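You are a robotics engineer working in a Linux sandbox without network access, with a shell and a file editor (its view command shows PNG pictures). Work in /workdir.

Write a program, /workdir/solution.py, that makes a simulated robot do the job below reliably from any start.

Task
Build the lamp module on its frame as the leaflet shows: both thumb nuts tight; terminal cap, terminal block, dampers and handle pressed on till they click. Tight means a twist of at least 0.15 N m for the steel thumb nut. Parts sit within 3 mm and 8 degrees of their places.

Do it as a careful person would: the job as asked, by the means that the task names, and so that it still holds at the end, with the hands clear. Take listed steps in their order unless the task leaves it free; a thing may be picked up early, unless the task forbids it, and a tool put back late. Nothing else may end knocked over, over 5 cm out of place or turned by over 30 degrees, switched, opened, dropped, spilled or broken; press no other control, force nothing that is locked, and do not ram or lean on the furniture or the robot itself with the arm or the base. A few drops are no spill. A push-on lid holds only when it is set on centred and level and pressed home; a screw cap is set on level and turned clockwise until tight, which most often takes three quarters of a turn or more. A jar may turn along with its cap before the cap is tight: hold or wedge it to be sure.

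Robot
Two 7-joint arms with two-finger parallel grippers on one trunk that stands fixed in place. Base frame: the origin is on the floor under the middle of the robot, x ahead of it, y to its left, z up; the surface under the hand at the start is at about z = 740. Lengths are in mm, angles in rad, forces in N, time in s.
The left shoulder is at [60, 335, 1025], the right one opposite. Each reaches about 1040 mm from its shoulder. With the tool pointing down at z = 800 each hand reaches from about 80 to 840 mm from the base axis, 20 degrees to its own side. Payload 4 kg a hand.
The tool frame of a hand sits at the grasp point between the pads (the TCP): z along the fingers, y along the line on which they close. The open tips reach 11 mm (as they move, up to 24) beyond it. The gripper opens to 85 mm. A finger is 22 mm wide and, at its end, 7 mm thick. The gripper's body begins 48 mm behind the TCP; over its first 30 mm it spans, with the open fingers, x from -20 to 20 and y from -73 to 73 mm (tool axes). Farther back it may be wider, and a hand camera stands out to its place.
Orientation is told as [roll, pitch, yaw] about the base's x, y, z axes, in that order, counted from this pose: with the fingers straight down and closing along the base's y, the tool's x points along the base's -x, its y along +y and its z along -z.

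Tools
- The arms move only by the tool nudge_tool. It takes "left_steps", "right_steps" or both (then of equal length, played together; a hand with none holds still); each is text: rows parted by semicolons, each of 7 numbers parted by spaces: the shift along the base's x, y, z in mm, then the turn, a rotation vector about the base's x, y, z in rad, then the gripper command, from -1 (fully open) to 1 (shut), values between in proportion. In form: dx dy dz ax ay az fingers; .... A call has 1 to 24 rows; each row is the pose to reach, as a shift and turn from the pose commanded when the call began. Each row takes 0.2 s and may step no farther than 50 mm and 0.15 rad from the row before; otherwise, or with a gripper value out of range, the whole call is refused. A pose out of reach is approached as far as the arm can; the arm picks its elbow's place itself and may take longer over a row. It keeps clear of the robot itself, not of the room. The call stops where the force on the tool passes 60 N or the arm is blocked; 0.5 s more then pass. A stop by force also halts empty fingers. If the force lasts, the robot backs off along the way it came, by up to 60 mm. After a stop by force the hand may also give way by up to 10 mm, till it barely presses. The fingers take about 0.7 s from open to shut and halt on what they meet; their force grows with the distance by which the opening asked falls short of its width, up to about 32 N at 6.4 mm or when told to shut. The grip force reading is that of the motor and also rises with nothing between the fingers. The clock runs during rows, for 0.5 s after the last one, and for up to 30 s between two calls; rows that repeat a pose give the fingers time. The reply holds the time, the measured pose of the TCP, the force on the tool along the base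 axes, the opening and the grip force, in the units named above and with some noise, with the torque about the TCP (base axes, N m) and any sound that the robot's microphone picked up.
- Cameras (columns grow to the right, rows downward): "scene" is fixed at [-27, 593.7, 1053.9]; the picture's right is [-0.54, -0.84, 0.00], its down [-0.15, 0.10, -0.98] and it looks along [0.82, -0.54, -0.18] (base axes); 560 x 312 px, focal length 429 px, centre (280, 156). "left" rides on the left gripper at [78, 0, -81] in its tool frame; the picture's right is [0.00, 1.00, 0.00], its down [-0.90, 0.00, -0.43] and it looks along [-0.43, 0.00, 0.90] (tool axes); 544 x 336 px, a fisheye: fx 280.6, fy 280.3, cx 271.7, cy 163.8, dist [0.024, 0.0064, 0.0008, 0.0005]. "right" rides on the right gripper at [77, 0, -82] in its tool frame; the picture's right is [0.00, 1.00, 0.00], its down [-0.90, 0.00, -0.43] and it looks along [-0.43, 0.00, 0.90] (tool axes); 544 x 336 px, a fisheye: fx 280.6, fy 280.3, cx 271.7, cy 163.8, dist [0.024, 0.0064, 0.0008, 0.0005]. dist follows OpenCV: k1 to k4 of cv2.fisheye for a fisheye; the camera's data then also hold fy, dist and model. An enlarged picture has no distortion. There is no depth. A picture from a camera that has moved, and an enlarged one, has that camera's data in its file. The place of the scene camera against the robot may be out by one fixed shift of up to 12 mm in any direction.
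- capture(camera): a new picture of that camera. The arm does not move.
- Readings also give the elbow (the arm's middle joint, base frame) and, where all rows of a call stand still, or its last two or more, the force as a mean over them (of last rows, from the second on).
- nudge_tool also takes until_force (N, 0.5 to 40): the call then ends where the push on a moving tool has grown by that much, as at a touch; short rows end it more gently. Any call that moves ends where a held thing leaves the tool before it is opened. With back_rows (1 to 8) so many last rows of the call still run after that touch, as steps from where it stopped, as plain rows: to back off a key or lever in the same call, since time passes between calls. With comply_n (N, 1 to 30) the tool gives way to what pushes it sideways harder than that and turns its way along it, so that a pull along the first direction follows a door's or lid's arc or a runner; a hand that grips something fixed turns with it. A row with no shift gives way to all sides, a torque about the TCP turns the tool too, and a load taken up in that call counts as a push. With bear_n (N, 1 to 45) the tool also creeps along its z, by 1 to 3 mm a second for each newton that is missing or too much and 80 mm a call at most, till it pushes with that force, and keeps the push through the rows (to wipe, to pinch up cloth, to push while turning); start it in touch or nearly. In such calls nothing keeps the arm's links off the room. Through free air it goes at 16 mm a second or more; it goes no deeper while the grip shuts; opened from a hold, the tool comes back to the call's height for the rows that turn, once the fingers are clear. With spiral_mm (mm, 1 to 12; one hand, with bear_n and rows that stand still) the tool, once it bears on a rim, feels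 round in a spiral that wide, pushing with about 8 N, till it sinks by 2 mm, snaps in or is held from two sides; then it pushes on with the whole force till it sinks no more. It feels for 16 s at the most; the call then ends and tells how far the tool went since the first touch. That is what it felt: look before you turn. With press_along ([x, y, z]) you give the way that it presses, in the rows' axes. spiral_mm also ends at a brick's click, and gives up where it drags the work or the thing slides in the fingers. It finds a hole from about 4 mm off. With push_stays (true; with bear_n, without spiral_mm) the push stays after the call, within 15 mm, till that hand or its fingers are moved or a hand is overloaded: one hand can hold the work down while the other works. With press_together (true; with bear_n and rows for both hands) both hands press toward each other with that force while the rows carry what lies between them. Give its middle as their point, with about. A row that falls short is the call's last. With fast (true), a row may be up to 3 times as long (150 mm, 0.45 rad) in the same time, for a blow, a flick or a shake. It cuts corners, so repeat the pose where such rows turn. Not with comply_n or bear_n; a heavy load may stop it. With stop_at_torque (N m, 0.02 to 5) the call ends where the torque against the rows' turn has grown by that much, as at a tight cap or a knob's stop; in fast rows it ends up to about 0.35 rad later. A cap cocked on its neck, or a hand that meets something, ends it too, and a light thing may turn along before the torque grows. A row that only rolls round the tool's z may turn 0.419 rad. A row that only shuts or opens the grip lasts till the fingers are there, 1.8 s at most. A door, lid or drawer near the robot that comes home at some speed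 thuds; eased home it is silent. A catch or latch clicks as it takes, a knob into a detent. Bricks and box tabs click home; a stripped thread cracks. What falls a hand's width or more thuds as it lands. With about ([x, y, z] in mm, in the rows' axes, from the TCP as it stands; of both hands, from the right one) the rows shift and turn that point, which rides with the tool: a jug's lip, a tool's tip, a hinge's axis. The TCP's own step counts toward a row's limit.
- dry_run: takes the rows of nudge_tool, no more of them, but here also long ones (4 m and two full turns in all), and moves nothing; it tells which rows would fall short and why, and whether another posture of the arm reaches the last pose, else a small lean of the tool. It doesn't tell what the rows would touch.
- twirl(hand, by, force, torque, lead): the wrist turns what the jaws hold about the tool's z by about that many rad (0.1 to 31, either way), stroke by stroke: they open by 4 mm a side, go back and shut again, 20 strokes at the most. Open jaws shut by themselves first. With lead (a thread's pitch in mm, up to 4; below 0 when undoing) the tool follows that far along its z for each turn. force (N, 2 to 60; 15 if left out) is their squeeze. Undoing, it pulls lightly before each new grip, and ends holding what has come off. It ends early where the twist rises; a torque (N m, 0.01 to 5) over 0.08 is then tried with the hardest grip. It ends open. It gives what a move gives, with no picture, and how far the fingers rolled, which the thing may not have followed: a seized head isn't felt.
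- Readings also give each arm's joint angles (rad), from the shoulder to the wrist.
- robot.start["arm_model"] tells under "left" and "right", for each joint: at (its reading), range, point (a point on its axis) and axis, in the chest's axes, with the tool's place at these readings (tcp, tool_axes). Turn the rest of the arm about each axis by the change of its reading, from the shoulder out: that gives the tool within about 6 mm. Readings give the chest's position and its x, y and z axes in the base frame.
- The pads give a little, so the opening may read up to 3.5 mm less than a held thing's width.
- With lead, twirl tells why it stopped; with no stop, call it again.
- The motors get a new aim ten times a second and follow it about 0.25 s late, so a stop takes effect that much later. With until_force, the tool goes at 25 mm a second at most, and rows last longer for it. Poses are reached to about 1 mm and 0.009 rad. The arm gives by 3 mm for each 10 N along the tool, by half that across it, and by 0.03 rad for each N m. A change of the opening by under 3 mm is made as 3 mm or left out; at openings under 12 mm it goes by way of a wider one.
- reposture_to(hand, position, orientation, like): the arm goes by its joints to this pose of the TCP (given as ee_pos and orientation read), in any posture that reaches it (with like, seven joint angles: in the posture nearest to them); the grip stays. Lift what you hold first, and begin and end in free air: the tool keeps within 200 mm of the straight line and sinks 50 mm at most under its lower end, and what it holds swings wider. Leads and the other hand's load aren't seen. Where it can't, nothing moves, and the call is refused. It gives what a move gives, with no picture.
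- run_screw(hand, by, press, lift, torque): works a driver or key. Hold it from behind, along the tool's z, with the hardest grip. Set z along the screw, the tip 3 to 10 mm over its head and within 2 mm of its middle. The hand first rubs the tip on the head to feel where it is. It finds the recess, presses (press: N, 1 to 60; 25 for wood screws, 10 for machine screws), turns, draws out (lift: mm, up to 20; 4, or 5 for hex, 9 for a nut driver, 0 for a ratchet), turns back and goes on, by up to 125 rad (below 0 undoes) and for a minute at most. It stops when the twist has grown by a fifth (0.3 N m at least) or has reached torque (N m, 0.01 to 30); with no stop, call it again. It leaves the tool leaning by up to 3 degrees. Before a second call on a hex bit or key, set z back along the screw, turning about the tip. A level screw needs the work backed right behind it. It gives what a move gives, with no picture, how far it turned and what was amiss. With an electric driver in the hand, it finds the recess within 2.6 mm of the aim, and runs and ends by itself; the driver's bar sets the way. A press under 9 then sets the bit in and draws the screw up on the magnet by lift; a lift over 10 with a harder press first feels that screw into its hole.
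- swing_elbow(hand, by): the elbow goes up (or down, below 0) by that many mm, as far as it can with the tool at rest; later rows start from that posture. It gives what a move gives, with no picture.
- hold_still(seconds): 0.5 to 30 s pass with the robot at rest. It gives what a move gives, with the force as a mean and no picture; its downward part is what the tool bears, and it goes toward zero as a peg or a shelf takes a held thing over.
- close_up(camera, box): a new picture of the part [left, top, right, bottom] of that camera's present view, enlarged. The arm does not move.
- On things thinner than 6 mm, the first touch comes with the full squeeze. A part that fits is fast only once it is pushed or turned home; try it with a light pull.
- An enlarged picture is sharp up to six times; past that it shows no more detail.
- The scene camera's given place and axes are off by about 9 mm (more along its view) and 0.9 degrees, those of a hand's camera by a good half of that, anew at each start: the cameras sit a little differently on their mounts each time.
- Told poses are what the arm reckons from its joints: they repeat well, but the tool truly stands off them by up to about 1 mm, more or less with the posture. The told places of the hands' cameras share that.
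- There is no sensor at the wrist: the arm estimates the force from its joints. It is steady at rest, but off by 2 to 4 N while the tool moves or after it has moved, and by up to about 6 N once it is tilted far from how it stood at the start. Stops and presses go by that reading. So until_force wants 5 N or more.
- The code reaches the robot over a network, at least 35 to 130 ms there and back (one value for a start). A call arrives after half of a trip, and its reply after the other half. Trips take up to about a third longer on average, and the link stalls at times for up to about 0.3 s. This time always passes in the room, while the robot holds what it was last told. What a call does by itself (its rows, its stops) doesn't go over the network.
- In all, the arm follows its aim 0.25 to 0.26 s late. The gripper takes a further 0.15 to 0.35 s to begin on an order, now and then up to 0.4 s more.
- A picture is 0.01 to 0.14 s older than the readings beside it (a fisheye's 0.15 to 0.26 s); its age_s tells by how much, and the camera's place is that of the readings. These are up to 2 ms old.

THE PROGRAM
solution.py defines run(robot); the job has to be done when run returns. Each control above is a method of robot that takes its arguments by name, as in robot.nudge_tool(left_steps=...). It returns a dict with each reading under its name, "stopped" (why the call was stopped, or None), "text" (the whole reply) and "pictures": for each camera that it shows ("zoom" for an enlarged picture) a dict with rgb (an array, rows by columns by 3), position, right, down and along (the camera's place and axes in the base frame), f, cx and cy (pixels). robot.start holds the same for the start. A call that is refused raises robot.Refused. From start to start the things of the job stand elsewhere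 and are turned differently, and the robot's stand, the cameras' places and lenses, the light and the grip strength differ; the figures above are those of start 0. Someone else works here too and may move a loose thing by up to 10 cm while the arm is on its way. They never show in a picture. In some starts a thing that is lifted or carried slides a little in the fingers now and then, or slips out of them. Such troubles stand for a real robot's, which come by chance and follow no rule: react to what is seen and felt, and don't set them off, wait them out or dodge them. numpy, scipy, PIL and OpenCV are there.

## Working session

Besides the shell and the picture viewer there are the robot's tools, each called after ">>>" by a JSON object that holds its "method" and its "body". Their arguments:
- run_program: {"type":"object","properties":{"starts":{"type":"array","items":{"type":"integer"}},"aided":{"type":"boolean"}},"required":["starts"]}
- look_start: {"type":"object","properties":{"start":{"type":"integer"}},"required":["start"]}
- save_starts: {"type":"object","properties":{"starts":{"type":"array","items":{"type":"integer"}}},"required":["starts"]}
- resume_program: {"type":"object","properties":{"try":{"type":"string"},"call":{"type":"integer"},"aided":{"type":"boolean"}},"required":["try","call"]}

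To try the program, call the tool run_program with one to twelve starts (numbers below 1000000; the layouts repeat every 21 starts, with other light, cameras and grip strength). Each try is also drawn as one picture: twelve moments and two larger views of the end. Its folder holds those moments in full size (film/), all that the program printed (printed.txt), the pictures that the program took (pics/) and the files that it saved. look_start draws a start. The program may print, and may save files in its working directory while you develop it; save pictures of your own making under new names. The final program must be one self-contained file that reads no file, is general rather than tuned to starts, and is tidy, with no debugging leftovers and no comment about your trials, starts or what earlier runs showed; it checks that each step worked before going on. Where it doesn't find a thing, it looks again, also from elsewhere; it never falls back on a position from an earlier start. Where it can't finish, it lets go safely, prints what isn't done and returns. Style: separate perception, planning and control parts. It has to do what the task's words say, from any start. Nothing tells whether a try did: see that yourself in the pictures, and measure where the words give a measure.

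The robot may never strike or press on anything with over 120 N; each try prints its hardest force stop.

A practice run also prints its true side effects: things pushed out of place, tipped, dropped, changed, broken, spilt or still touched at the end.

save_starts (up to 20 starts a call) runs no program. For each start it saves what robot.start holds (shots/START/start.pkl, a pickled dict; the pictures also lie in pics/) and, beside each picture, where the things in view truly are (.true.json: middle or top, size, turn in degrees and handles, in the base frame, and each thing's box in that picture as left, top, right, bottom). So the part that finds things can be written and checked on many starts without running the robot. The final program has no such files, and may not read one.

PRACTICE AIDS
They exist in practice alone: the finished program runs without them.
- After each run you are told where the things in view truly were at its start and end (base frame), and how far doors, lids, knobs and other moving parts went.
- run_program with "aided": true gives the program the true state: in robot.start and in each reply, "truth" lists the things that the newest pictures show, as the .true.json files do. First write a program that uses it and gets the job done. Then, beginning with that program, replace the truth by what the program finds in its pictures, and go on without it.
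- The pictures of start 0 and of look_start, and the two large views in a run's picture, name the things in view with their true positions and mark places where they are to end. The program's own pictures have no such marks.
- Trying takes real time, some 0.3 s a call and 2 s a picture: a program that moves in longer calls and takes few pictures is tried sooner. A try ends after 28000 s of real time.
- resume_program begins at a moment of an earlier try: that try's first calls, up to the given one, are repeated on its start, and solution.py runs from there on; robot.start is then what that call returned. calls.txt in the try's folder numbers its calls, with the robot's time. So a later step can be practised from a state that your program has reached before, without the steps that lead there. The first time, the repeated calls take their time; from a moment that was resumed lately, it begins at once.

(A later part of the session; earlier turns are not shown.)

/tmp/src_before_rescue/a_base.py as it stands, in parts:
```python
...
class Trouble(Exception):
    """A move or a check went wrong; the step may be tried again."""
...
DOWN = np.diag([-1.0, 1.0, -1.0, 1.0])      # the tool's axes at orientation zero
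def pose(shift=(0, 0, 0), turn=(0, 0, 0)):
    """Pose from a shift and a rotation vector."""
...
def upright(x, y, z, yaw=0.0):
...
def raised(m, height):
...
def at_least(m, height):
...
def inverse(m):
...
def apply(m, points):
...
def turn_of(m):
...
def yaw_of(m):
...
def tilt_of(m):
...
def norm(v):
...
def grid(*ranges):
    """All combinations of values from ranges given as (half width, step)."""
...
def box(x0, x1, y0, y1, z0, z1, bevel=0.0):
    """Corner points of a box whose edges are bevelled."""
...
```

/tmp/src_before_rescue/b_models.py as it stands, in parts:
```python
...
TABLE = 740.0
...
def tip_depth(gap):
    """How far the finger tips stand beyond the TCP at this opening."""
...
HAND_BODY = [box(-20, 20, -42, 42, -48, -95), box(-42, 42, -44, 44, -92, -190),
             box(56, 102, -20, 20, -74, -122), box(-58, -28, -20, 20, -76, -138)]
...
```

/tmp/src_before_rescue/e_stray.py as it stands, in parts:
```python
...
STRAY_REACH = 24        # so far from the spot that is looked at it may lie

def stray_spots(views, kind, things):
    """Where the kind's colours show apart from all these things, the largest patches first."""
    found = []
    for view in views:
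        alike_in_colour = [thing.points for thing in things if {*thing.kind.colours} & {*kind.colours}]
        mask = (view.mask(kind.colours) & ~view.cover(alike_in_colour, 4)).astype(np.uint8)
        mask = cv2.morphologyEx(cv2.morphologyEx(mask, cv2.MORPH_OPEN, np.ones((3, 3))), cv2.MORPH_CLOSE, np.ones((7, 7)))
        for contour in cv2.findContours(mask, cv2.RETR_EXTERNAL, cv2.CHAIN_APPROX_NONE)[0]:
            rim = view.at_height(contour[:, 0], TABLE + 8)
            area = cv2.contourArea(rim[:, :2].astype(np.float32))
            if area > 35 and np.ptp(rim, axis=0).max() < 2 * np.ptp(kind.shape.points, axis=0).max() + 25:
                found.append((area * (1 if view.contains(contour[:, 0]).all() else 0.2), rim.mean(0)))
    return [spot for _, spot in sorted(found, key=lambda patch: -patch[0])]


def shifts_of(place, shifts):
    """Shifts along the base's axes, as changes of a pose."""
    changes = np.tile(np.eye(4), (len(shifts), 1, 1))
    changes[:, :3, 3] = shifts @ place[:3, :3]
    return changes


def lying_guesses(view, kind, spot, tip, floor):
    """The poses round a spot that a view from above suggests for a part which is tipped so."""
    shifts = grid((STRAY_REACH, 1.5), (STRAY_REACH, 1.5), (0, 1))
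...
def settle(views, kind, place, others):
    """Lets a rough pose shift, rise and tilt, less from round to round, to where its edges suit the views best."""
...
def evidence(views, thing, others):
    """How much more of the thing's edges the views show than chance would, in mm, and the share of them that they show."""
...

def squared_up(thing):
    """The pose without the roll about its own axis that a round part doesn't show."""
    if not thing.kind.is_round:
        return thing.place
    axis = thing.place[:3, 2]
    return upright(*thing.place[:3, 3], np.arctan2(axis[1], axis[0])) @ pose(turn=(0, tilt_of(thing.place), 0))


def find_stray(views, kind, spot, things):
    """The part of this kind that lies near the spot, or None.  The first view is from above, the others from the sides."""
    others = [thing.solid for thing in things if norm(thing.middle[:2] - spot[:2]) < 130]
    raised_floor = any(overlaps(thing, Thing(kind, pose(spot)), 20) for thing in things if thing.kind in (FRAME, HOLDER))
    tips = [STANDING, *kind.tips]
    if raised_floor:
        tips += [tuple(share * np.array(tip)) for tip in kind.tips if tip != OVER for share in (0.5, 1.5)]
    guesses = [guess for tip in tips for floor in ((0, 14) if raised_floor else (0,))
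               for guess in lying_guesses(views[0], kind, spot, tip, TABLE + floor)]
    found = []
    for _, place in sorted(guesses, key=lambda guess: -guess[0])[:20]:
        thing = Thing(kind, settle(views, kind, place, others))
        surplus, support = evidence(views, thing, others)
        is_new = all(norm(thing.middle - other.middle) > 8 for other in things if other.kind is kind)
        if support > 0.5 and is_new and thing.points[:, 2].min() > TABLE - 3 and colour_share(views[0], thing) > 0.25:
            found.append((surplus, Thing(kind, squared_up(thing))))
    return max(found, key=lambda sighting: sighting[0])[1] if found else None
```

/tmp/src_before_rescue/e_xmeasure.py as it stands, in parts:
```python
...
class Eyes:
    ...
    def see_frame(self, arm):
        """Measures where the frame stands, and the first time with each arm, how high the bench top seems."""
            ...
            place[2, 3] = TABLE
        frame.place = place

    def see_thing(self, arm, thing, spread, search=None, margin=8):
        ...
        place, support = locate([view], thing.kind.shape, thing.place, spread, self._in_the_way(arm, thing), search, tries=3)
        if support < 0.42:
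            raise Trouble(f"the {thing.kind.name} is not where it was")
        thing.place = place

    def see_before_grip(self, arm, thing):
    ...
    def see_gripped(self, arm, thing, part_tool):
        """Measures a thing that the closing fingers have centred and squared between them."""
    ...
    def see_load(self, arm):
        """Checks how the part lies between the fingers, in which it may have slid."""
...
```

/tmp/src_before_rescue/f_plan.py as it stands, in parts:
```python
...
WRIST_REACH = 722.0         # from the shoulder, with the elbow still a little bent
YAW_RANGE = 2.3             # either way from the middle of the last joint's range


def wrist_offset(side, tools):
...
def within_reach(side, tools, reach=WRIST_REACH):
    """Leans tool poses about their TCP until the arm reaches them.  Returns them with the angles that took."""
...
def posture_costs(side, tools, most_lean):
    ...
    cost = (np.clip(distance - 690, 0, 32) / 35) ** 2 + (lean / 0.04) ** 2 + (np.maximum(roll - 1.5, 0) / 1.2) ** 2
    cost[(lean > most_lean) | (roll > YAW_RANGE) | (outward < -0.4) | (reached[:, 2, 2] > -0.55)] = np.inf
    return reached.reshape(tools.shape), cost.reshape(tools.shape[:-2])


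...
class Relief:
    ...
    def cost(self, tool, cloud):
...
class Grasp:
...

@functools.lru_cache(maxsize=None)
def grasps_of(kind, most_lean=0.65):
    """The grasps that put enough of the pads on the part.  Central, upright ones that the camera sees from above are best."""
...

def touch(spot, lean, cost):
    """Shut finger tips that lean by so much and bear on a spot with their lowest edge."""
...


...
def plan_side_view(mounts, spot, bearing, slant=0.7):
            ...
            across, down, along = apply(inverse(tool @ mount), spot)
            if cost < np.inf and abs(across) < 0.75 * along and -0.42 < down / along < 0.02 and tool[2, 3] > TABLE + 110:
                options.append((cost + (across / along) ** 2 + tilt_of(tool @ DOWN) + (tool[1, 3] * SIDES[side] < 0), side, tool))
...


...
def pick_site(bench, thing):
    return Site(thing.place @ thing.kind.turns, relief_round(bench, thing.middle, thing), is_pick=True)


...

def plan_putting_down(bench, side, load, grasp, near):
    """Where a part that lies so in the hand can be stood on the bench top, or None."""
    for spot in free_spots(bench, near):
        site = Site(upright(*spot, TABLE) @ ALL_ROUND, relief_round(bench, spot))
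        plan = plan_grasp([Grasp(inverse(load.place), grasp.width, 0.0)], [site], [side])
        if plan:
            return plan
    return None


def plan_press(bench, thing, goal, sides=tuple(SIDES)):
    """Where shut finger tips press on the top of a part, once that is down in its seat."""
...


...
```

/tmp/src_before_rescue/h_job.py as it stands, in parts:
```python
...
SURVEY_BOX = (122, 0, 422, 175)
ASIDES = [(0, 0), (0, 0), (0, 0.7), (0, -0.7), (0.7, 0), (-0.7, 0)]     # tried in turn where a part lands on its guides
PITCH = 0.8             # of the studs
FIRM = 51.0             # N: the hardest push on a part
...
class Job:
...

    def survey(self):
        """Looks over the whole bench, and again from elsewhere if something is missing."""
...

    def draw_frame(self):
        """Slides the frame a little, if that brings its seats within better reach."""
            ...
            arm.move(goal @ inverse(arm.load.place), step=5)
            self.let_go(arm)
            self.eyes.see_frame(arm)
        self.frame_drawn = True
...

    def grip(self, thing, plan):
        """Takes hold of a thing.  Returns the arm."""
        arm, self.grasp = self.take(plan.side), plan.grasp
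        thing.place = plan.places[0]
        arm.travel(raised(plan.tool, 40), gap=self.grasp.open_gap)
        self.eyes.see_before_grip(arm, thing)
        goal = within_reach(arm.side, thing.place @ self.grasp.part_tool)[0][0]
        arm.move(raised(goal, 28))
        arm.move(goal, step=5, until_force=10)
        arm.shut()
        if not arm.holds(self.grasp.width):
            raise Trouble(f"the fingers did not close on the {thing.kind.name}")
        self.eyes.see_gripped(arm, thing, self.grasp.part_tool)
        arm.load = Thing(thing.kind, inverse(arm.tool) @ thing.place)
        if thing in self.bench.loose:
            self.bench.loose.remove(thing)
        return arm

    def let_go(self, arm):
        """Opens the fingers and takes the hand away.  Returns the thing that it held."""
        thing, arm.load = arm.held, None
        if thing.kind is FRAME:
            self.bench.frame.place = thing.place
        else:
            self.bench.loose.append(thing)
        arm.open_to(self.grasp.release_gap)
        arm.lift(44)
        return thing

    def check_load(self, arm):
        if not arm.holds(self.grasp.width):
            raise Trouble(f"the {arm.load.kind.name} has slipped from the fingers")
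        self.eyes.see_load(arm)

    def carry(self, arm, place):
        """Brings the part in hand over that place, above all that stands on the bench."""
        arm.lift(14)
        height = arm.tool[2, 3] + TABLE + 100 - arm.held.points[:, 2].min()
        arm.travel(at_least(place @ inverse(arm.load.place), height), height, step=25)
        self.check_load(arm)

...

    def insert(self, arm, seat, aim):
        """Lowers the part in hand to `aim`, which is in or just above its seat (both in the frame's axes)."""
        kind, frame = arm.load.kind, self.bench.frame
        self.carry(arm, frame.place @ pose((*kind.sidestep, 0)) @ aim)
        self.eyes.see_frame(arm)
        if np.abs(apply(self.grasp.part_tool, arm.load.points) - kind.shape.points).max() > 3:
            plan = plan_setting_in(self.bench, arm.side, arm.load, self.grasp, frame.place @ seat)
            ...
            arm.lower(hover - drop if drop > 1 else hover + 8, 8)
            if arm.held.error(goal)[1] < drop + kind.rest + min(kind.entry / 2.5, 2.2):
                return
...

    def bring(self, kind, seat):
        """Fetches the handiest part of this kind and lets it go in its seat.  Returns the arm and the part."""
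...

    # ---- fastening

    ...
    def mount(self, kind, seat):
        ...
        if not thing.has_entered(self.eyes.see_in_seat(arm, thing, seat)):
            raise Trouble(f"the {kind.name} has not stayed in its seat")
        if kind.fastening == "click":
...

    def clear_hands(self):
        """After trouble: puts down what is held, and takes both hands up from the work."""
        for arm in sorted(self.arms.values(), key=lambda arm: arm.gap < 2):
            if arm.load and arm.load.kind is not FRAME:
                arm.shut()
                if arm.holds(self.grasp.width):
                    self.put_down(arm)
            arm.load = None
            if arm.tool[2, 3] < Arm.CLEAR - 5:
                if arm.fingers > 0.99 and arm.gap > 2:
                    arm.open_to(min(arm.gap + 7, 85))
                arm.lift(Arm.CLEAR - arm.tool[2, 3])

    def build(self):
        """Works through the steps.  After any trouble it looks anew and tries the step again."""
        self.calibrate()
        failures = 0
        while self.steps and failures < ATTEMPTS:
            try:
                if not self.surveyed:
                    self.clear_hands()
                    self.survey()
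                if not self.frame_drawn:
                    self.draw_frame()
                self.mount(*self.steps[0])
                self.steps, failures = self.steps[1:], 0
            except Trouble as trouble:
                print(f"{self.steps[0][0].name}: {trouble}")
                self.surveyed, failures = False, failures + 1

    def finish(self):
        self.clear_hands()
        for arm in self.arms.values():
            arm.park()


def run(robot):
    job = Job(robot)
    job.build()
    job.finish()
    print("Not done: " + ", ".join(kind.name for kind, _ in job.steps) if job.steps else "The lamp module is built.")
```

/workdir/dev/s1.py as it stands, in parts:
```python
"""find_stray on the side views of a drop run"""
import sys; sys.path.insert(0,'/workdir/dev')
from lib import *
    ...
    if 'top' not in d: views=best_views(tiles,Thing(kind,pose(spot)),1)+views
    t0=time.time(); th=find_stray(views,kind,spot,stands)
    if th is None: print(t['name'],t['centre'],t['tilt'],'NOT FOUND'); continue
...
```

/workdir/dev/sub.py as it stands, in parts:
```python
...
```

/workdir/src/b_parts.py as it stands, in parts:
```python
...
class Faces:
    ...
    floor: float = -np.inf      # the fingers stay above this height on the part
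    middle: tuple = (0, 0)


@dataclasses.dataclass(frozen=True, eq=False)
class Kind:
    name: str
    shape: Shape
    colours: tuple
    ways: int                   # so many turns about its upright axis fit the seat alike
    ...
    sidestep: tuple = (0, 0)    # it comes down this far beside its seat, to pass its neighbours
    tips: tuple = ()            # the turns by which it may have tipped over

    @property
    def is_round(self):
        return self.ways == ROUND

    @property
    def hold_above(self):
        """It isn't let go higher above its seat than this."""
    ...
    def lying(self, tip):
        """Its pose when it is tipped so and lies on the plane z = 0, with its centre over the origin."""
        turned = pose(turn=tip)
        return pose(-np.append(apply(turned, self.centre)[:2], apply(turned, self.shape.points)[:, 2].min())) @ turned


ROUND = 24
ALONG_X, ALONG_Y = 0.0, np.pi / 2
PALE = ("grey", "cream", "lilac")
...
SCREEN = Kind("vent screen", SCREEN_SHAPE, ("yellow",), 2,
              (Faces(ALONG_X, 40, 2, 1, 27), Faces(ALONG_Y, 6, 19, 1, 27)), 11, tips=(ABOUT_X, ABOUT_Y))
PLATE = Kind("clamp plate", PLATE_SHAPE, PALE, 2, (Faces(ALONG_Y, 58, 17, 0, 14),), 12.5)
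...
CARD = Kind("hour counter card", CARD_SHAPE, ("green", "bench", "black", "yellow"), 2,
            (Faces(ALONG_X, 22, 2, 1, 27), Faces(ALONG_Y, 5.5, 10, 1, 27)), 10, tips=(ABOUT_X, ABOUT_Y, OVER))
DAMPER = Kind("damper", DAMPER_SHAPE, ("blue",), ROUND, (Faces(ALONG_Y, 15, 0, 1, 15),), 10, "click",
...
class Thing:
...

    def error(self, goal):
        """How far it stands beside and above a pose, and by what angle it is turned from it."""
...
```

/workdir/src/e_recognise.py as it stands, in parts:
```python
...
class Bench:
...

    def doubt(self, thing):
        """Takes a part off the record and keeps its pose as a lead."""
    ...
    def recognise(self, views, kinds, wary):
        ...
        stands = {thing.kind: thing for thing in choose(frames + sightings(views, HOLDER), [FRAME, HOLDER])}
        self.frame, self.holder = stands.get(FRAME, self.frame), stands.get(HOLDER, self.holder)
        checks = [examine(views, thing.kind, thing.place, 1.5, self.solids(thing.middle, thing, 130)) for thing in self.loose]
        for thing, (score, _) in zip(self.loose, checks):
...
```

```bash
cd /workdir && cat > /tmp/e.py <<'E'
import sys; sys.path.insert(0,'/workdir/dev')
from sub import sub
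sub('src/e_recognise.py',
('''    def doubt(self, thing):''','''    def place_frame(self, place):
        """Records a new pose of the frame, and so of what lies on it."""
        self.frame = self.frame or Thing(FRAME, place)
        for thing in self.loose:
            if overlaps(thing, self.frame):
                thing.place = place @ inverse(self.frame.place) @ thing.place
        self.frame.place = place

    def doubt(self, thing):'''),
('''        self.frame, self.holder = stands.get(FRAME, self.frame), stands.get(HOLDER, self.holder)
''','''        if FRAME in stands:
            self.place_frame(stands[FRAME].place)
        self.holder = stands.get(HOLDER, self.holder)
'''))
sub('src/e_xmeasure.py',
('''        frame.place = place
''','''        self.bench.place_frame(place)
'''),
('''        if support < 0.42:
''','''        if support < 0.42:
            self.bench.doubt(thing)
'''))
s=open('/workdir/src/e_stray.py').read()
a=s.index('def stray_spots('); b=s.index('def shifts_of(')
s=s[:a]+'''def stray_spots(views, kind, things):
    """Where the kind's colours show apart from all these things, the largest patches first."""
    found, alike_in_colour = [], [thing.points for thing in things if {*thing.kind.colours} & {*kind.colours}]
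    for view in views:
        for blot in view.blots(kind.colours, 3, 7, view.cover(alike_in_colour, 4)):
            rim = view.at_height(blot, TABLE + 8)
            area = cv2.contourArea(rim[:, :2].astype(np.float32))
            if area > 35 and np.ptp(rim, axis=0).max() < 2 * np.ptp(kind.shape.points, axis=0).max() + 25:
                found.append((area * (1 if view.contains(blot).all() else 0.2), rim.mean(0)))
    return [spot for _, spot in sorted(found, key=lambda patch: -patch[0])]


def leads_to(kind, bench, views):
    """Poses near which a missing part may lie, the likeliest first: where it was seen, where its colours show, the stands."""
    spots = stray_spots(views, kind, bench.things())[:12]
    spots += [apply(stand.place, (x, y, 0)) for stand in bench.stands() for y in (-22, 22) for x in (-66, -22, 22, 66)]
    leads = [lead for lead in bench.leads if lead.kind is kind]
    for spot in spots:
        if all(norm(spot[:2] - lead.middle[:2]) > 0.7 * STRAY_REACH for lead in leads):
            leads.append(Thing(kind, upright(*spot[:2], TABLE)))
    return leads


'''+s[b:]
a=s.index('def squared_up(')
s=s[:a]+'''def squared_up(thing):
    """The pose without the roll that a round part doesn't show, and flat on the bench top if it is nearly so."""
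    kind, place = thing.kind, thing.place
    if kind.is_round:
        place = upright(*place[:3, 3], np.arctan2(place[1, 2], place[0, 2])) @ pose(turn=(0, tilt_of(place), 0))
    for tip, way in itertools.product((STANDING, *kind.tips), kind.turns):
        off = place @ way @ inverse(kind.lying(tip))
        if tilt_of(off) < 0.1 and abs(off[2, 3] - TABLE) < 2:
            return upright(*apply(place, kind.centre)[:2], TABLE, yaw_of(off)) @ kind.lying(tip)
    return place


def find_stray(views, lead, things):
    """The part that lies near a lead, or None.  The first view is from above, the others from the sides."""
    kind, spot = lead.kind, lead.middle
    others = [thing.solid for thing in things if norm(thing.middle[:2] - spot[:2]) < 130]
    raised_floor = any(overlaps(thing, lead, 20) for thing in things if thing.kind in (FRAME, HOLDER))
    tips = [STANDING, *kind.tips]
    if raised_floor:
        tips += [tuple(share * np.array(tip)) for tip in kind.tips if tip != OVER for share in (0.5, 1.5)]
    guesses = [guess for tip in tips for floor in ((0, 14) if raised_floor else (0,))
               for guess in lying_guesses(views[0], kind, spot, tip, TABLE + floor)]
    found = []
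    for _, place in [(1, lead.place)] + sorted(guesses, key=lambda guess: -guess[0])[:20]:
        thing = Thing(kind, settle(views, kind, place, others))
        surplus, support = evidence(views, thing, others)
        is_new = all(norm(thing.middle - other.middle) > 8 for other in things if other.kind is kind)
        if support > 0.5 and is_new and thing.points[:, 2].min() > TABLE - 3 and colour_share(views[0], thing) > 0.25:
            found.append((surplus, Thing(kind, squared_up(thing))))
    return max(found, key=lambda sighting: sighting[0])[1] if found else None
'''
open('/workdir/src/e_stray.py','w').write(s)
sub('dev/s1.py',("th=find_stray(views,kind,spot,stands)","th=find_stray(views,Thing(kind,upright(*spot[:2],TABLE)),stands)"))
E
python3 /tmp/e.py; export OMP_NUM_THREADS=1; (python3 dev/s1.py 019_start50 > /tmp/a.txt 2>&1 &  python3 dev/s1.py 019_start56 > /tmp/b.txt 2>&1; wait); cat /tmp/a.txt /tmp/b.txt
```

```text
vent screen [668.0, -301.0, 742.0] 90 -> [ 668.3 -301.9  743.5] 90.0 [-298.15    0.38] 10s
hour counter card [560.0, -238.0, 742.0] 90 -> [ 560.5 -239.1  743.2] 90.0 [-106.99    0.32] 6s
steel thumb nut [635.0, 450.0, 750.0] 80 -> [634.1 449.7 750.2] 80.0 [-108.      0.38] 3s
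terminal cap [782.0, 249.0, 748.0] 90 -> [780.8 248.7 748. ] 90.0 [104.52   0.8 ] 1s
lamp handle [677.0, -261.0, 747.0] 94 -> [ 677.8 -262.2  746. ] 90.0 [44.14  0.48] 9s
vent screen [741.0, -180.0, 766.0] 16 NOT FOUND
vent screen [699.0, -244.0, 742.0] 90 -> [ 699.  -243.9  740.8] 90.0 [7.9199e+02 7.2000e-01] 8s
air duct [732.0, -309.0, 751.0] 86 -> [ 732.7 -309.2  749.5] 86.0 [183.02   0.74] 8s
hour counter card [830.0, -249.0, 742.0] 90 -> [ 830.7 -249.2  741. ] 90.0 [202.46   0.89] 4s
blue damper [695.0, -122.0, 747.0] 90 -> [ 695.3 -121.4  747.5] 90.0 [-35.34   0.32] 2s
steel thumb nut [712.0, 242.0, 750.0] 80 -> [711.8 242.1 750.2] 80.0 [-79.07   0.35] 2s
blue damper [515.0, -1.0, 747.0] 90 -> [ 5.147e+02 -7.000e-01  7.475e+02] 90.0 [9.16 0.46] 2s
terminal cap [850.0, 215.0, 748.0] 90 -> [850.3 214.5 748. ] 90.0 [2.98 0.38] 1s
terminal block [828.0, -72.0, 747.0] 90 -> [828.6 -72.3 747.5] 90.0 [-26.5    0.32] 3s
```

```bash
cd /workdir && cat > /tmp/e.py <<'E'
import sys; sys.path.insert(0,'/workdir/dev')
from sub import sub
sub('src/b_parts.py',
('''    tips: tuple = ()            # the turns by which it may have tipped over
''','''    tips: tuple = ()            # the turns by which it may have tipped over
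    bearing: int = None         # so many of its solids bear it then; the others are thin trim
'''),
('''        turned = pose(turn=tip)
        return pose(-np.append(apply(turned, self.centre)[:2], apply(turned, self.shape.points)[:, 2].min())) @ turned
''','''        turned = pose(turn=tip)
        return pose(-np.append(apply(turned, self.centre)[:2], self.lowest(turned))) @ turned

    def lowest(self, place):
        return apply(place, np.vstack(self.shape.bodies[:self.bearing]))[:, 2].min()
'''),
('11, tips=(ABOUT_X, ABOUT_Y))','11, tips=(ABOUT_X, ABOUT_Y), bearing=1)'),
('Faces(ALONG_Y, 5.5, 10, 1, 27)), 10, tips=(ABOUT_X, ABOUT_Y, OVER))','Faces(ALONG_Y, 5.5, 10, 1, 27)), 10, tips=(ABOUT_X, ABOUT_Y, OVER), bearing=1)'),
('''    def error(self, goal):''','''    @property
    def ways(self):
        """Its poses that are alike; of a round part that lies on its side, only those with a level y axis."""
        return self.place @ self.kind.turns[::ROUND // 2 if self.kind.is_round and abs(self.place[2, 2]) < 0.9 else 1]

    def error(self, goal):'''))
sub('src/e_stray.py',
('''        if tilt_of(off) < 0.1 and abs(off[2, 3] - TABLE) < 2:''','''        if tilt_of(off) < 0.06 and off[2, 3] < TABLE + 1.5:'''),
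('''@ kind.lying(tip)
    return place
''','''@ kind.lying(tip)
    return raised(place, max(TABLE - kind.lowest(place), 0))
'''),
('thing.points[:, 2].min() > TABLE - 3 and','kind.lowest(thing.place) > TABLE - 3.5 and'))
s=open('/workdir/src/f_plan.py').read()
a=s.index('@functools.lru_cache(maxsize=None)\ndef grasps_of'); b=s.index('def touch(')
s=s[:a]+'''def pad_contacts(faces, lean, tips, pad_half):
    """For finger tips at these places on the faces: the area that a pad covers, and how far off its middle that lies."""
    along = np.arange(-faces.half_length, faces.half_length + 0.1)
    spots = np.array(list(itertools.product(along, [0], np.arange(faces.low + 0.25, faces.high, 0.5))))
    on_pad = (spots - tips[:, None]) @ (pose(turn=(0, lean, 0)) @ DOWN)[:3, :3]
    covered = (np.abs(on_pad[..., 0]) < pad_half) & (on_pad[..., 2] < -0.5) & (on_pad[..., 2] > -36)
    count = covered.sum(1) + 1e-9
    off_centre = np.abs(covered @ spots[:, 0]) + 0.6 * np.abs((covered * on_pad[..., 0]).sum(1))
    return count * 0.5 * max(1, 8 / len(along)), off_centre / count


def grasp_at(faces, lean, tip, cost):
    return Grasp(faces.place @ pose(tip, (0, lean, 0)) @ DOWN @ pose((0, 0, -tip_depth(faces.width))), faces.width, cost)


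@functools.lru_cache(maxsize=None)
def grasps_of(kind, most_lean=0.65):
    """The grasps that put enough of the pads on the part.  Central, upright ones that the camera sees from above are best."""
    found = []
    for faces, lean in itertools.product(kind.faces, grid((most_lean, 0.09))[:, 0]):
        offsets = [0.0] if kind is NUT else grid((faces.half_length + 6, 2 if faces.half_length < 12 else 4))[:, 0]
        tips = np.array(list(itertools.product(offsets, [0], np.arange(faces.high - 3, max(faces.low - 3, faces.high - 19), -1.5))))
        areas, off_centre = pad_contacts(faces, lean, tips, 8.5 if faces.half_length else 6.5)
        costs = 90 / areas + (off_centre / (10 if kind.fastening == "loose" else 5)) ** 2
        costs += 2 * (lean != 0) + (lean / 0.2) ** 2 if kind is NUT else (lean / 0.55) ** 2 + 0.6 * (0.66 - lean) ** 2
        usable = (areas >= 35) & (tips[:, 2] - 11 * abs(np.sin(lean)) >= faces.floor)
        found += [grasp_at(faces, lean, tip, cost) for tip, cost in zip(tips[usable], costs[usable])]
    return found


def regrasps(faces, ends):
    """Grasps from any side, by a corner of the pads if need be, that stay off the bench top at these poses of the part."""
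    ends = np.array(ends) @ faces.place
    tips = grid((faces.half_length + 9, 1), (0, 1), (faces.high / 2 + 6, 1)) + (0, 0, faces.high / 2)
    for lean in np.arange(72) * np.pi / 36:
        if tilt_of(ends @ pose(turn=(0, lean, 0))).max() > MOST_TILT:
            continue
        corners = apply(pose(turn=(0, lean, 0)), box(-11, 11, -faces.width / 2 - 6.6, faces.width / 2 + 6.6, 0, 37))
        room = np.min([apply(end, tips)[:, 2] + (corners @ end[2, :3]).min() for end in ends], 0) - TABLE
        areas, off_centre = pad_contacts(faces, lean, tips, 10.5)
        costs = 40 / areas + (off_centre / 12) ** 2 + 1 / np.maximum(room, 0.5) + 8 * (ends[:, 2, 1] ** 2).sum()
        costs[(areas < 6) | (room < 0.55)] = np.inf
        for _ in range(12):
            best = costs.argmin()
            if costs[best] < np.inf:
                yield grasp_at(faces, lean, tips[best], costs[best])
            costs[np.linalg.norm(tips - tips[best], axis=1) < 3] = np.inf


'''+s[b:]
open('/workdir/src/f_plan.py','w').write(s)
sub('src/b_parts.py',('''    middle: tuple = (0, 0)

''','''    middle: tuple = (0, 0)

    @property
    def place(self):
        """Axes in which the fingers close along y."""
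        return upright(*self.middle, 0, self.heading - ALONG_Y)

'''))
sub('src/f_plan.py',
('''YAW_RANGE = 2.3             # either way from the middle of the last joint's range
''','''YAW_RANGE = 2.3             # either way from the middle of the last joint's range
MOST_TILT = 0.99            # of the tool from the vertical
'''),
('''    cost[(lean > most_lean) | (roll > YAW_RANGE) | (outward < -0.4) | (reached[:, 2, 2] > -0.55)] = np.inf''',
'''    tilt = tilt_of(reached @ DOWN)
    cost += (np.maximum(tilt - 0.65, 0) / 0.2) ** 2
    cost[(lean > most_lean) | (roll > YAW_RANGE) | (outward < -0.4) | (tilt > MOST_TILT)] = np.inf'''),
('''    return Site(thing.place @ thing.kind.turns, relief_round''','''    return Site(thing.ways, relief_round'''),
('''def plan_press(''','''def plan_relaying(bench, thing):
    """A move to a free spot that stands a part up; failing that, one that lays it handier for the next.  None if there is neither."""
    kind, pick = thing.kind, pick_site(bench, thing)
    spot = free_spots(bench, thing.middle, thing)[0]
    relief = relief_round(bench, spot, thing)
    for tips in ([STANDING], [tip for tip in kind.tips if tip != OVER]):
        plans = []
        for tip in tips:
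            laid = Thing(kind, upright(*spot, TABLE) @ kind.lying(tip))
            grasps = [grasp for faces in kind.faces for ends in itertools.product(thing.ways[:4], laid.ways[:4])
                      for grasp in regrasps(faces, ends)]
            places = np.array([upright(*spot, 0) @ way @ upright(*-spot, 0) @ place for way in ALL_ROUND for place in laid.ways[:2]])
            away = 1 + places[:, 0, 2]      # with its top toward the robot it is easiest to stand up
            plans += [plan_grasp(grasps, [pick, Site(places, relief, extra_costs=4 * away)])] if grasps else []
        if any(plans):
            return min(filter(None, plans), key=lambda plan: plan.cost)
    return None


def plan_press('''))
E
python3 /tmp/e.py; cat > dev/p2.py <<'E'
"""sequences of re-lays for random fallen parts"""
import sys; sys.path.insert(0,'/workdir/dev')
from lib import *
rng=np.random.default_rng(int(sys.argv[1])); 
for kind in (NUT,CAP,DAMPER,HANDLE,BLOCK,GLASS,SCREEN,DUCT,CARD):
  for tip in kind.tips:
    out=[]; t0=time.time()
    for n in range(int(sys.argv[2])):
        frame,holder,parts=layout(truth(int(rng.integers(20))))
        b=Bench(); b.frame=Thing(FRAME,frame); b.holder=Thing(HOLDER,holder); order=[k for k,_ in STEPS]; i=order.index(kind)
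        b.built=STEPS[:i]; b.loose=[Thing(k,p) for k,p in parts if order.index(k)>i]
        home=[p for k,p in parts if k is kind][0]
        while True:
            xy=home[:2,3]+rng.uniform(-80,80,2); th=Thing(kind,upright(*xy,TABLE,rng.uniform(0,6.3))@kind.lying(tip))
            if 500<xy[0]<860 and not any(overlaps(th,o,25) for o in b.things()): break
        b.loose.append(th); s='(%d,%d h%.1f)'%(*xy,np.arctan2(th.place[1,2],th.place[0,2]))
        for m in range(5):
            p=plan_relaying(b,th)
            if not p: s+=' FAIL'; break
            t=[p.places[k]@p.grasp.part_tool for k in (0,1)]
            s+=' %s%d c%.0f %.0f/%.0f'%(p.side[0],p.grasp.width,p.cost,*[np.degrees(tilt_of(x@DOWN)) for x in t])
            th.place=p.places[1]
            if tilt_of(th.place)<.1: break
        else: s+=' LOOP'
        out.append(s)
    print(kind.name,np.round(tip,1),'%.0fs'%(time.time()-t0),' | '.join(out),flush=True)
E
export OMP_NUM_THREADS=1; (timeout 500 python3 dev/p2.py 0 3 > /tmp/a.txt 2>&1 & timeout 500  python3 dev/p2.py 1 3 > /tmp/b.txt 2>&1; wait); cat /tmp/a.txt /tmp/b.txt
```

```text
thumb nut [0.  1.4 0. ] 1s (579,338 h-2.5) l22 c5 40/40 | (574,244 h-0.4) l22 c1 15/15 l22 c5 40/40 | (604,219 h-0.8) l22 c7 25/55
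thumb nut [0.  3.1 0. ] 2s (539,179 h2.7) r22 c12 45/55 l22 c5 40/40 | (569,252 h-0.0) r22 c13 45/55 l22 c5 40/40 | (612,197 h-2.2) r22 c13 45/55 l22 c5 40/40
terminal cap [0.  1.6 0. ] 3s (787,136 h-1.7) r16 c5 40/40 l16 c9 55/35 | (769,201 h3.1) l16 c9 55/35 | (768,223 h-2.7) l16 c9 55/35
terminal cap [0.  3.1 0. ] 3s (747,268 h2.1) l16 c9 35/55 r16 c9 55/35 | (760,209 h-2.4) l16 c8 35/55 r16 c9 55/35 | (780,156 h-1.3) l16 c8 35/55 r16 c9 55/35
damper [0.  1.6 0. ] 2s (591,-134 h-1.3) r15 c13 40/50 | (581,-45 h1.3) l15 c9 50/40 | (547,-43 h-2.3) r15 c9 50/40
damper [0.  3.1 0. ] 3s (554,-2 h-2.4) r15 c7 45/45 l15 c9 50/40 | (646,-122 h-1.3) r15 c7 40/50 l15 c9 50/40 | (542,11 h-1.8) r15 c7 40/50 l15 c9 50/40
handle [1.6 0.  0. ] 4s (569,-203 h-2.0) r12 c5 45/45 | (705,-317 h-2.4) r12 c5 45/45 | (622,-182 h-2.0) r12 c5 45/45
handle [0.  1.6 0. ] 1s (516,-81 h2.8) l46 c7 45/45 | (582,-157 h-2.4) r46 c7 45/45 | (555,-204 h0.1) r46 c2 0/0 l46 c7 45/45
handle [0.  3.1 0. ] 10s (667,-162 h0.4) r12 c5 45/45 l12 c5 45/45 | (609,-284 h2.2) r12 c6 45/45 r12 c5 45/45 | (611,-129 h1.6) r12 c5 45/45 l12 c5 45/45
terminal block [1.6 0.  0. ] 6s (588,29 h-0.1) r15 c1 0/0 l15 c5 45/45 | (587,-8 h1.9) l15 c5 45/45 | (607,28 h2.4) l15 c5 45/45
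terminal block [0.  1.6 0. ] 3s (770,-62 h-2.5) r24 c6 45/45 | (699,-75 h-0.3) r24 c1 0/0 l24 c6 45/45 | (857,-150 h2.4) l24 c6 45/45
terminal block [0.  3.1 0. ] 7s (609,-23 h-0.1) l15 c3 50/40 r15 c5 45/45 | (613,-108 h2.2) l15 c3 45/45 r15 c5 45/45 | (859,-30 h-2.1) r24 c4 50/40 l24 c6 45/45
front glass [0.  1.6 0. ] 3s (632,231 h-0.9) FAIL | (523,20 h-2.1) l32 c8 40/50 | (598,207 h1.2) l32 c8 40/50
front glass [0.  3.1 0. ] 5s (540,132 h0.6) r32 c5 50/40 r32 c8 40/50 | (575,113 h-1.4) l32 c6 50/40 l32 c8 40/50 | (514,105 h1.2) l32 c5 50/40 l32 c8 40/50
vent screen [1.6 0.  0. ] 1s (691,-99 h-2.4) r40 c12 55/35 | (743,-115 h-3.0) l40 c13 40/50 | (848,-160 h-1.8) r40 c17 55/35
vent screen [0.  1.6 0. ] 15s (712,-77 h-1.1) r6 c11 35/55 | (807,-182 h-1.5) r6 c15 40/50 | (809,-175 h-0.8) r6 c1 25/25 l6 c5 45/45
air duct [1.6 0.  0. ] 6s (676,-270 h-1.1) r44 c2 15/15 r44 c6 45/45 | (815,-172 h0.6) r44 c2 15/15 r44 c6 45/45 | (822,-198 h1.9) l44 c9 55/35
air duct [0.  1.6 0. ] 22s (838,-309 h-2.6) r11 c5 45/45 | (813,-181 h1.5) r11 c5 25/25 r11 c5 45/45 | (686,-163 h2.5) r11 c5 45/45
air duct [0.  3.1 0. ] 21s (694,-268 h-3.0) r11 c4 45/45 l11 c5 45/45 | (821,-241 h-0.9) r11 c4 45/45 r11 c5 45/45 | (810,-319 h0.0) r11 c4 45/45 l11 c5 45/45
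hour counter card [1.6 0.  0. ] 2s (826,-332 h2.1) r22 c12 55/35 | (836,-204 h-3.0) r22 c12 55/35 | (818,-260 h0.7) r22 c6 10/10 r22 c11 40/50
hour counter card [0.  1.6 0. ] 3s (795,-351 h-2.3) r5 c6 45/45 | (758,-280 h-1.8) r5 c6 45/45 | (686,-306 h-2.3) r5 c6 45/45
hour counter card [0.  3.1 0. ] 7s (728,-347 h-2.8) r5 c4 45/45 l5 c6 45/45 | (675,-291 h1.2) r5 c4 45/45 r5 c6 45/45 | (854,-226 h-0.2) r5 c4 45/45 l5 c6 45/45
thumb nut [0.  1.4 0. ] 1s (651,216 h-0.3) l22 c11 25/55 | (657,160 h0.2) l22 c14 25/55 | (535,244 h-1.3) r22 c5 40/40
thumb nut [0.  3.1 0. ] 1s (513,161 h1.7) r22 c12 45/55 l22 c5 40/40 | (500,165 h-0.1) r22 c12 45/55 l22 c5 40/40 | (602,244 h-2.9) r22 c13 45/55 l22 c5 40/40
terminal cap [0.  1.6 0. ] 1s (669,265 h-3.0) l16 c9 55/35 | (678,254 h-1.4) r16 c17 50/40 | (840,32 h-2.2) r16 c9 55/35
terminal cap [0.  3.1 0. ] 2s (858,254 h1.6) l16 c9 35/55 r16 c9 55/35 | (793,199 h-1.5) l16 c8 35/55 r16 c9 55/35 | (748,246 h-2.0) l16 c9 35/55 r16 c9 55/35
damper [0.  1.6 0. ] 1s (519,68 h1.2) l15 c9 50/40 | (502,76 h-0.9) r15 c9 50/40 | (589,-46 h-1.0) r15 c9 50/40
damper [0.  3.1 0. ] 3s (540,-135 h-2.3) l15 c7 40/50 r15 c9 50/40 | (640,-137 h3.0) l15 c8 40/50 r15 c9 50/40 | (629,-94 h-2.6) l15 c7 40/50 r15 c9 50/40
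handle [1.6 0.  0. ] 10s (617,-129 h-2.6) r12 c5 45/45 | (618,-129 h-0.0) r12 c1 15/15 l12 c5 45/45 | (501,-107 h-1.2) r12 c5 45/45
handle [0.  1.6 0. ] 1s (607,-268 h2.4) r46 c7 45/45 | (585,-266 h2.5) r46 c7 45/45 | (596,-176 h2.7) l46 c7 45/45
handle [0.  3.1 0. ] 10s (611,-147 h2.2) r12 c5 45/45 l12 c5 45/45 | (596,-245 h-0.0) r12 c5 50/40 r12 c5 45/45 | (626,-299 h1.6) r12 c6 45/45 r12 c5 45/45
terminal block [1.6 0.  0. ] 7s (598,27 h-0.8) r15 c7 40/50 | (608,4 h1.3) l15 c5 45/45 | (736,-35 h3.0) r15 c0 10/10 l15 c5 45/45
terminal block [0.  1.6 0. ] 5s (699,-95 h0.7) r24 c1 0/0 l24 c6 45/45 | (675,-124 h2.0) l24 c6 45/45 | (803,4 h-1.4) l24 c2 35/35 r24 c6 45/45
terminal block [0.  3.1 0. ] 7s (619,8 h-2.5) r15 c3 45/45 l15 c5 45/45 | (603,-32 h0.5) r15 c3 50/40 l15 c5 45/45 | (800,0 h1.9) l24 c4 50/40 r24 c6 45/45
front glass [0.  1.6 0. ] 4s (579,79 h-0.2) r32 c1 0/0 r32 c8 40/50 | (592,124 h-0.9) r32 c8 40/50 | (685,119 h2.5) l32 c8 45/45
front glass [0.  3.1 0. ] 6s (578,229 h2.5) l32 c6 50/40 l32 c8 40/50 | (584,108 h-3.0) l32 c6 50/40 l32 c8 40/50 | (533,61 h-0.4) l32 c5 50/40 l32 c8 40/50
vent screen [1.6 0.  0. ] 3s (821,-130 h0.7) r40 c7 15/15 r40 c11 40/50 | (837,-150 h-3.1) r40 c12 45/45 | (740,-64 h0.1) r40 c3 0/0 r40 c11 40/50
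vent screen [0.  1.6 0. ] 7s (758,-112 h-1.7) r6 c5 45/45 | (724,-133 h1.6) l6 c5 45/45 | (697,-228 h-2.0) r6 c5 45/45
air duct [1.6 0.  0. ] 5s (812,-322 h-0.8) r44 c1 15/15 r44 c6 45/45 | (686,-216 h2.5) l44 c6 45/45 | (688,-297 h1.0) r44 c2 0/0 r44 c6 45/45
air duct [0.  1.6 0. ] 34s (698,-198 h0.4) r11 c1 5/5 r11 c5 45/45 | (839,-186 h2.1) l11 c6 50/40 | (823,-232 h0.7) r11 c1 20/20 r11 c5 45/45
air duct [0.  3.1 0. ] 22s (816,-187 h-2.1) r11 c3 45/45 l11 c5 45/45 | (812,-277 h-1.5) r44 c5 45/45 r44 c6 45/45 | (797,-314 h2.4) r11 c4 45/45 r11 c5 45/45
hour counter card [1.6 0.  0. ] 2s (767,-358 h-1.2) r22 c1 0/0 l22 c11 40/50 | (742,-324 h2.5) r22 c11 40/50 | (671,-293 h-1.1) r22 c14 35/55
hour counter card [0.  1.6 0. ] 7s (681,-233 h-1.0) r5 c8 40/50 | (762,-338 h-1.0) r5 c0 5/5 r5 c6 45/45 | (779,-346 h2.8) r5 c6 45/45
hour counter card [0.  3.1 0. ] 7s (782,-336 h2.2) r5 c4 45/45 r5 c6 45/45 | (744,-342 h-0.2) r5 c4 45/45 r5 c6 45/45 | (815,-264 h0.6) r5 c4 45/45 r5 c6 45/45
```

```bash
cd /workdir && cat > /tmp/e.py <<'E'
import sys; sys.path.insert(0,'/workdir/dev')
from sub import sub
sub('src/f_plan.py',('for place in laid.ways[:2]])','for place in laid.ways[:4]])'),
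('''tool[2, 3] > TABLE + 110:''','''tool[2, 3] > TABLE + 118:'''),
('''def plan_putting_down(bench, side, load, grasp, near):
    """Where a part that lies so in the hand can be stood on the bench top, or None."""
    for spot in free_spots(bench, near):
        site = Site(upright(*spot, TABLE) @ ALL_ROUND, relief_round(bench, spot))
        plan = plan_grasp([Grasp(inverse(load.place), grasp.width, 0.0)], [site], [side])
        if plan:
            return plan
    return None
''','''def plan_putting_down(bench, side, held, load, width):
    """Where to put down the part in hand: standing if that can be done, else tipped as it is."""
    tipped = pose(turn=turn_of(held.place))
    for attitude, spot in itertools.product((np.eye(4), tipped), free_spots(bench, held.middle)):
        places = upright(*spot, TABLE - held.kind.lowest(attitude)) @ ALL_ROUND @ attitude
        plan = plan_grasp([Grasp(inverse(load.place), width, 0.0)], [Site(places, relief_round(bench, spot))], [side])
        if plan:
            return plan.places[0]
    return upright(*free_spots(bench, held.middle)[0], TABLE - held.kind.lowest(tipped)) @ tipped
'''))
s=open('/workdir/src/h_job.py').read()
a=s.index('    def survey('); b=s.index('    def draw_frame(')
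s=s[:a]+'''    def look_down(self, spot, distance, side=None):
        """Brings a camera over a spot.  Returns its arm."""
        arm = self.take(side or ("left" if spot[1] > 0 else "right"))
        arm.travel(plan_lookout(arm.side, arm.mount, spot[:2], distance), gap=max(arm.gap, 63))
        return arm

    def inspect(self, lead):
        """Looks round a lead from above and from the sides.  Records the part and returns it, if it is there."""
        spot = np.append(lead.middle[:2], min(lead.middle[2], TABLE + 40))
        room = spot + lead.points - lead.middle
        views = [self.look_down(spot, 235).look_at(room, STRAY_REACH + 6)]
        for bearing in BEARINGS:
            plan = plan_side_view({side: arm.mount for side, arm in self.arms.items()}, spot, bearing)
            if plan:
                arm = self.take(plan[0])
                arm.travel(plan[1], gap=max(arm.gap, 63))
                views.append(arm.look_at(room, STRAY_REACH))
        thing = find_stray(views, lead, self.bench.things())
        if thing:
            self.bench.loose.append(thing)
        return thing

    def survey(self):
        """Looks over the whole bench; for what is missing, again from elsewhere and then from close by."""
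        bench, views, kinds = self.bench, [], [kind for kind, _ in self.steps]
        wary = bench.frame is not None
        for spots in SURVEYS:
            views += [self.look_down(spot, 330).view(SURVEY_BOX) for spot in spots]
            bench.recognise(views, kinds, wary)
            if bench.frame and not bench.missing(kinds):
                break
        if not bench.frame:
            raise Trouble("the frame is not found")
        for side in ("right", "left"):
            if side == "left" or not self.arms[side].levelled:
                self.eyes.see_frame(self.look_down(bench.frame.middle, 230, side))
        for kind in bench.missing(kinds):
            any(self.inspect(lead) for lead in leads_to(kind, bench, views))
        bench.leads, self.surveyed = [], True

'''+s[b:]
a=s.index('    def grip('); b=s.index('    def insert(')
s=s[:a]+'''    def grip(self, thing, plan):
        """Takes hold of a thing.  Returns the arm."""
        arm, self.grasp = self.take(plan.side), plan.grasp
        thing.place = plan.places[0]
        if thing.kind is not FRAME:
            self.bench.doubt(thing)
        arm.travel(raised(plan.tool, 40), gap=self.grasp.open_gap)
        self.eyes.see_before_grip(arm, thing)
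        goal = within_reach(arm.side, thing.place @ self.grasp.part_tool)[0][0]
        arm.move(raised(goal, 28))
        arm.move(goal, step=5, until_force=10)
        arm.shut()
        if not arm.holds(self.grasp.width):
            raise Trouble(f"the fingers did not close on the {thing.kind.name}")
        self.eyes.see_gripped(arm, thing, self.grasp.part_tool)
        arm.load = Thing(thing.kind, inverse(arm.tool) @ thing.place)
        return arm

    def let_go(self, arm):
        """Opens the fingers and takes the hand away.  Returns the thing that it held, where it was let go."""
        thing, arm.load = arm.held, None
        arm.open_to(self.grasp.release_gap)
        arm.lift(44)
        return thing

    def check_load(self, arm):
        if not arm.holds(self.grasp.width):
            raise Trouble(f"the {arm.load.kind.name} has slipped from the fingers")
        self.eyes.see_load(arm)

    def carry(self, arm, place):
        """Brings the part in hand over that place, above all that stands on the bench."""
        goal, points = place @ inverse(arm.load.place), np.vstack([arm.load.points, *HAND_BODY])
        height = TABLE + 100 - min((points @ tool[2, :3]).min() for tool in (arm.tool, goal))
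        arm.lift(14)
        arm.travel(at_least(goal, height), height, step=25)

    def set_down(self, arm, place):
        """Lowers the part in hand till it touches the bench top, and lets go.  Returns it as a lead."""
        arm.move(raised(place @ inverse(arm.load.place), 26), step=15)
        arm.lower(22, 6, step=1.5)
        if arm.held.kind.lowest(arm.held.place) < TABLE + 6:
            arm.lower(14, 6)
        self.bench.doubt(self.let_go(arm))
        return self.bench.leads[0]

    def relay(self, thing):
        """Moves a part that can't be fetched as it lies to a free spot, standing or a step nearer to that."""
        plan = plan_relaying(self.bench, thing)
        if not plan:
            raise Trouble(f"no way is found to take the {thing.kind.name}")
        arm = self.grip(thing, plan)
        self.carry(arm, plan.places[1])
        self.check_load(arm)
        if not self.inspect(self.set_down(arm, plan.places[1])):
            raise Trouble(f"the {thing.kind.name} has not stayed where it was put")

'''+s[b:]
a=s.index('    def bring('); b=s.index('    # ---- fastening')
s=s[:a]+'''    def choose_part(self, kind, seat):
        """The handiest part of this kind and the plan to fetch it; one that lies badly is first stood up."""
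        for _ in range(6):
            things = [thing for thing in self.bench.loose if thing.kind is kind]
            things = [thing for thing in things if overlaps(thing, self.bench.frame)] or things
            if not things:
                raise Trouble(f"no {kind.name} is seen")
            plans = [(plan, thing) for thing in things if tilt_of(thing.place) < 0.4
                     for plan in [plan_transfer(self.bench, thing, self.bench.frame.place @ seat)] if plan]
            if plans:
                return min(plans, key=lambda pair: pair[0].cost)
            self.relay(things[0])
        raise Trouble(f"the {kind.name} does not come to stand")

    def bring(self, kind, seat):
        """Fetches a part of this kind and lets it go in its seat.  Returns the arm and the part."""
        plan, thing = self.choose_part(kind, seat)
        aim = inverse(self.bench.frame.place) @ plan.places[1]
        arm = self.grip(thing, plan)
        self.insert(arm, seat, aim)
        self.bench.loose.append(self.let_go(arm))
        return arm, self.bench.loose[-1]

'''+s[b:]
a=s.index('    def clear_hands(')
s=s[:a]+'''    def clear_hands(self):
        """After trouble: puts down what is held, and takes both hands up from the work."""
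        for arm in sorted(self.arms.values(), key=lambda arm: arm.gap < 2):
            if arm.load and arm.load.kind is not FRAME:
                self.bench.doubt(arm.held)
                arm.shut()
                if arm.gap > 1.5:
                    place = plan_putting_down(self.bench, arm.side, arm.held, arm.load, self.grasp.width)
                    self.carry(arm, place)
                    self.set_down(arm, place)
            arm.load = None
            if arm.tool[2, 3] < Arm.CLEAR - 5:
                if arm.fingers > 0.99 and arm.gap > 1.5:
                    arm.open_to(min(arm.gap + 7, 85))
                arm.lift(Arm.CLEAR - arm.tool[2, 3])

    def step(self):
        """Does the next step of the leaflet; first, and after any trouble, it looks over the bench."""
        if not self.surveyed:
            self.clear_hands()
            self.survey()
        if not self.frame_drawn:
            self.draw_frame()
        self.mount(*self.steps[0])
        self.steps, self.bench.leads = self.steps[1:], []

    def finish(self):
        self.clear_hands()
        for arm in self.arms.values():
            arm.park()

    def persist(self, action):
        """Tries an action until it goes through.  Tells whether it did."""
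        for _ in range(ATTEMPTS):
            try:
                action()
                return True
            except Trouble as trouble:
                print(f"Trouble: {trouble}.")
                self.surveyed = False
        return False


def run(robot):
    job = Job(robot)
    going = job.persist(job.calibrate)
    while going and job.steps:
        going = job.persist(job.step)
    job.persist(job.finish)
    print("Not done: " + ", ".join(kind.name for kind, _ in job.steps) if job.steps else "The lamp module is built.")
'''
open('/workdir/src/h_job.py','w').write(s)
sub('src/h_job.py',
('''ASIDES = [(0, 0), (0, 0), (0, 0.7), (0, -0.7), (0.7, 0), (-0.7, 0)]     # tried in turn where a part lands on its guides
''','''BEARINGS = (0.8, 2.35, -2.35, -0.8)     # from which a stray part is looked at
ASIDES = [(0, 0), (0, 0), (0, -0.7), (0, 0.7), (0.7, 0), (-0.7, 0),     # tried in turn where a part lands on its guides
          *itertools.product((-0.7, 0.7), repeat=2), (0, -1.4), (0, 1.4), (1.4, 0), (-1.4, 0)]
'''),
('''            self.let_go(arm)
            self.eyes.see_frame(arm)''','''            self.bench.place_frame(self.let_go(arm).place)
            self.eyes.see_frame(arm)'''),
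('''        self.carry(arm, frame.place @ pose((*kind.sidestep, 0)) @ aim)
''','''        self.carry(arm, frame.place @ pose((*kind.sidestep, 0)) @ aim)
        self.check_load(arm)
'''),
('drop + kind.rest + min(kind.entry / 2.5, 2.2)','drop + kind.hold_above'),
('''            raise Trouble(f"the {kind.name} has not stayed in its seat")''','''            self.bench.doubt(thing)
            raise Trouble(f"the {kind.name} has not stayed in its seat")'''))
E
python3 /tmp/e.py; sed -n '/def screw_down/,/# ---- the steps/p' src/h_job.py | tail -12
```

```text
            for _ in range(free_strokes):
                arm.stroke(axis, grasp, stroke)
        tight = arm.tighten(axis, grasp, stroke)
        self.eyes.see_in_seat(arm, nut, seat, play=0.15)
        arm.move(axis @ grasp.part_tool)
        arm.lift(44)
        arm.park()
        holder.lift(55)
        if not tight:
            raise Trouble("the thumb nut does not come tight")

    # ---- the steps
```

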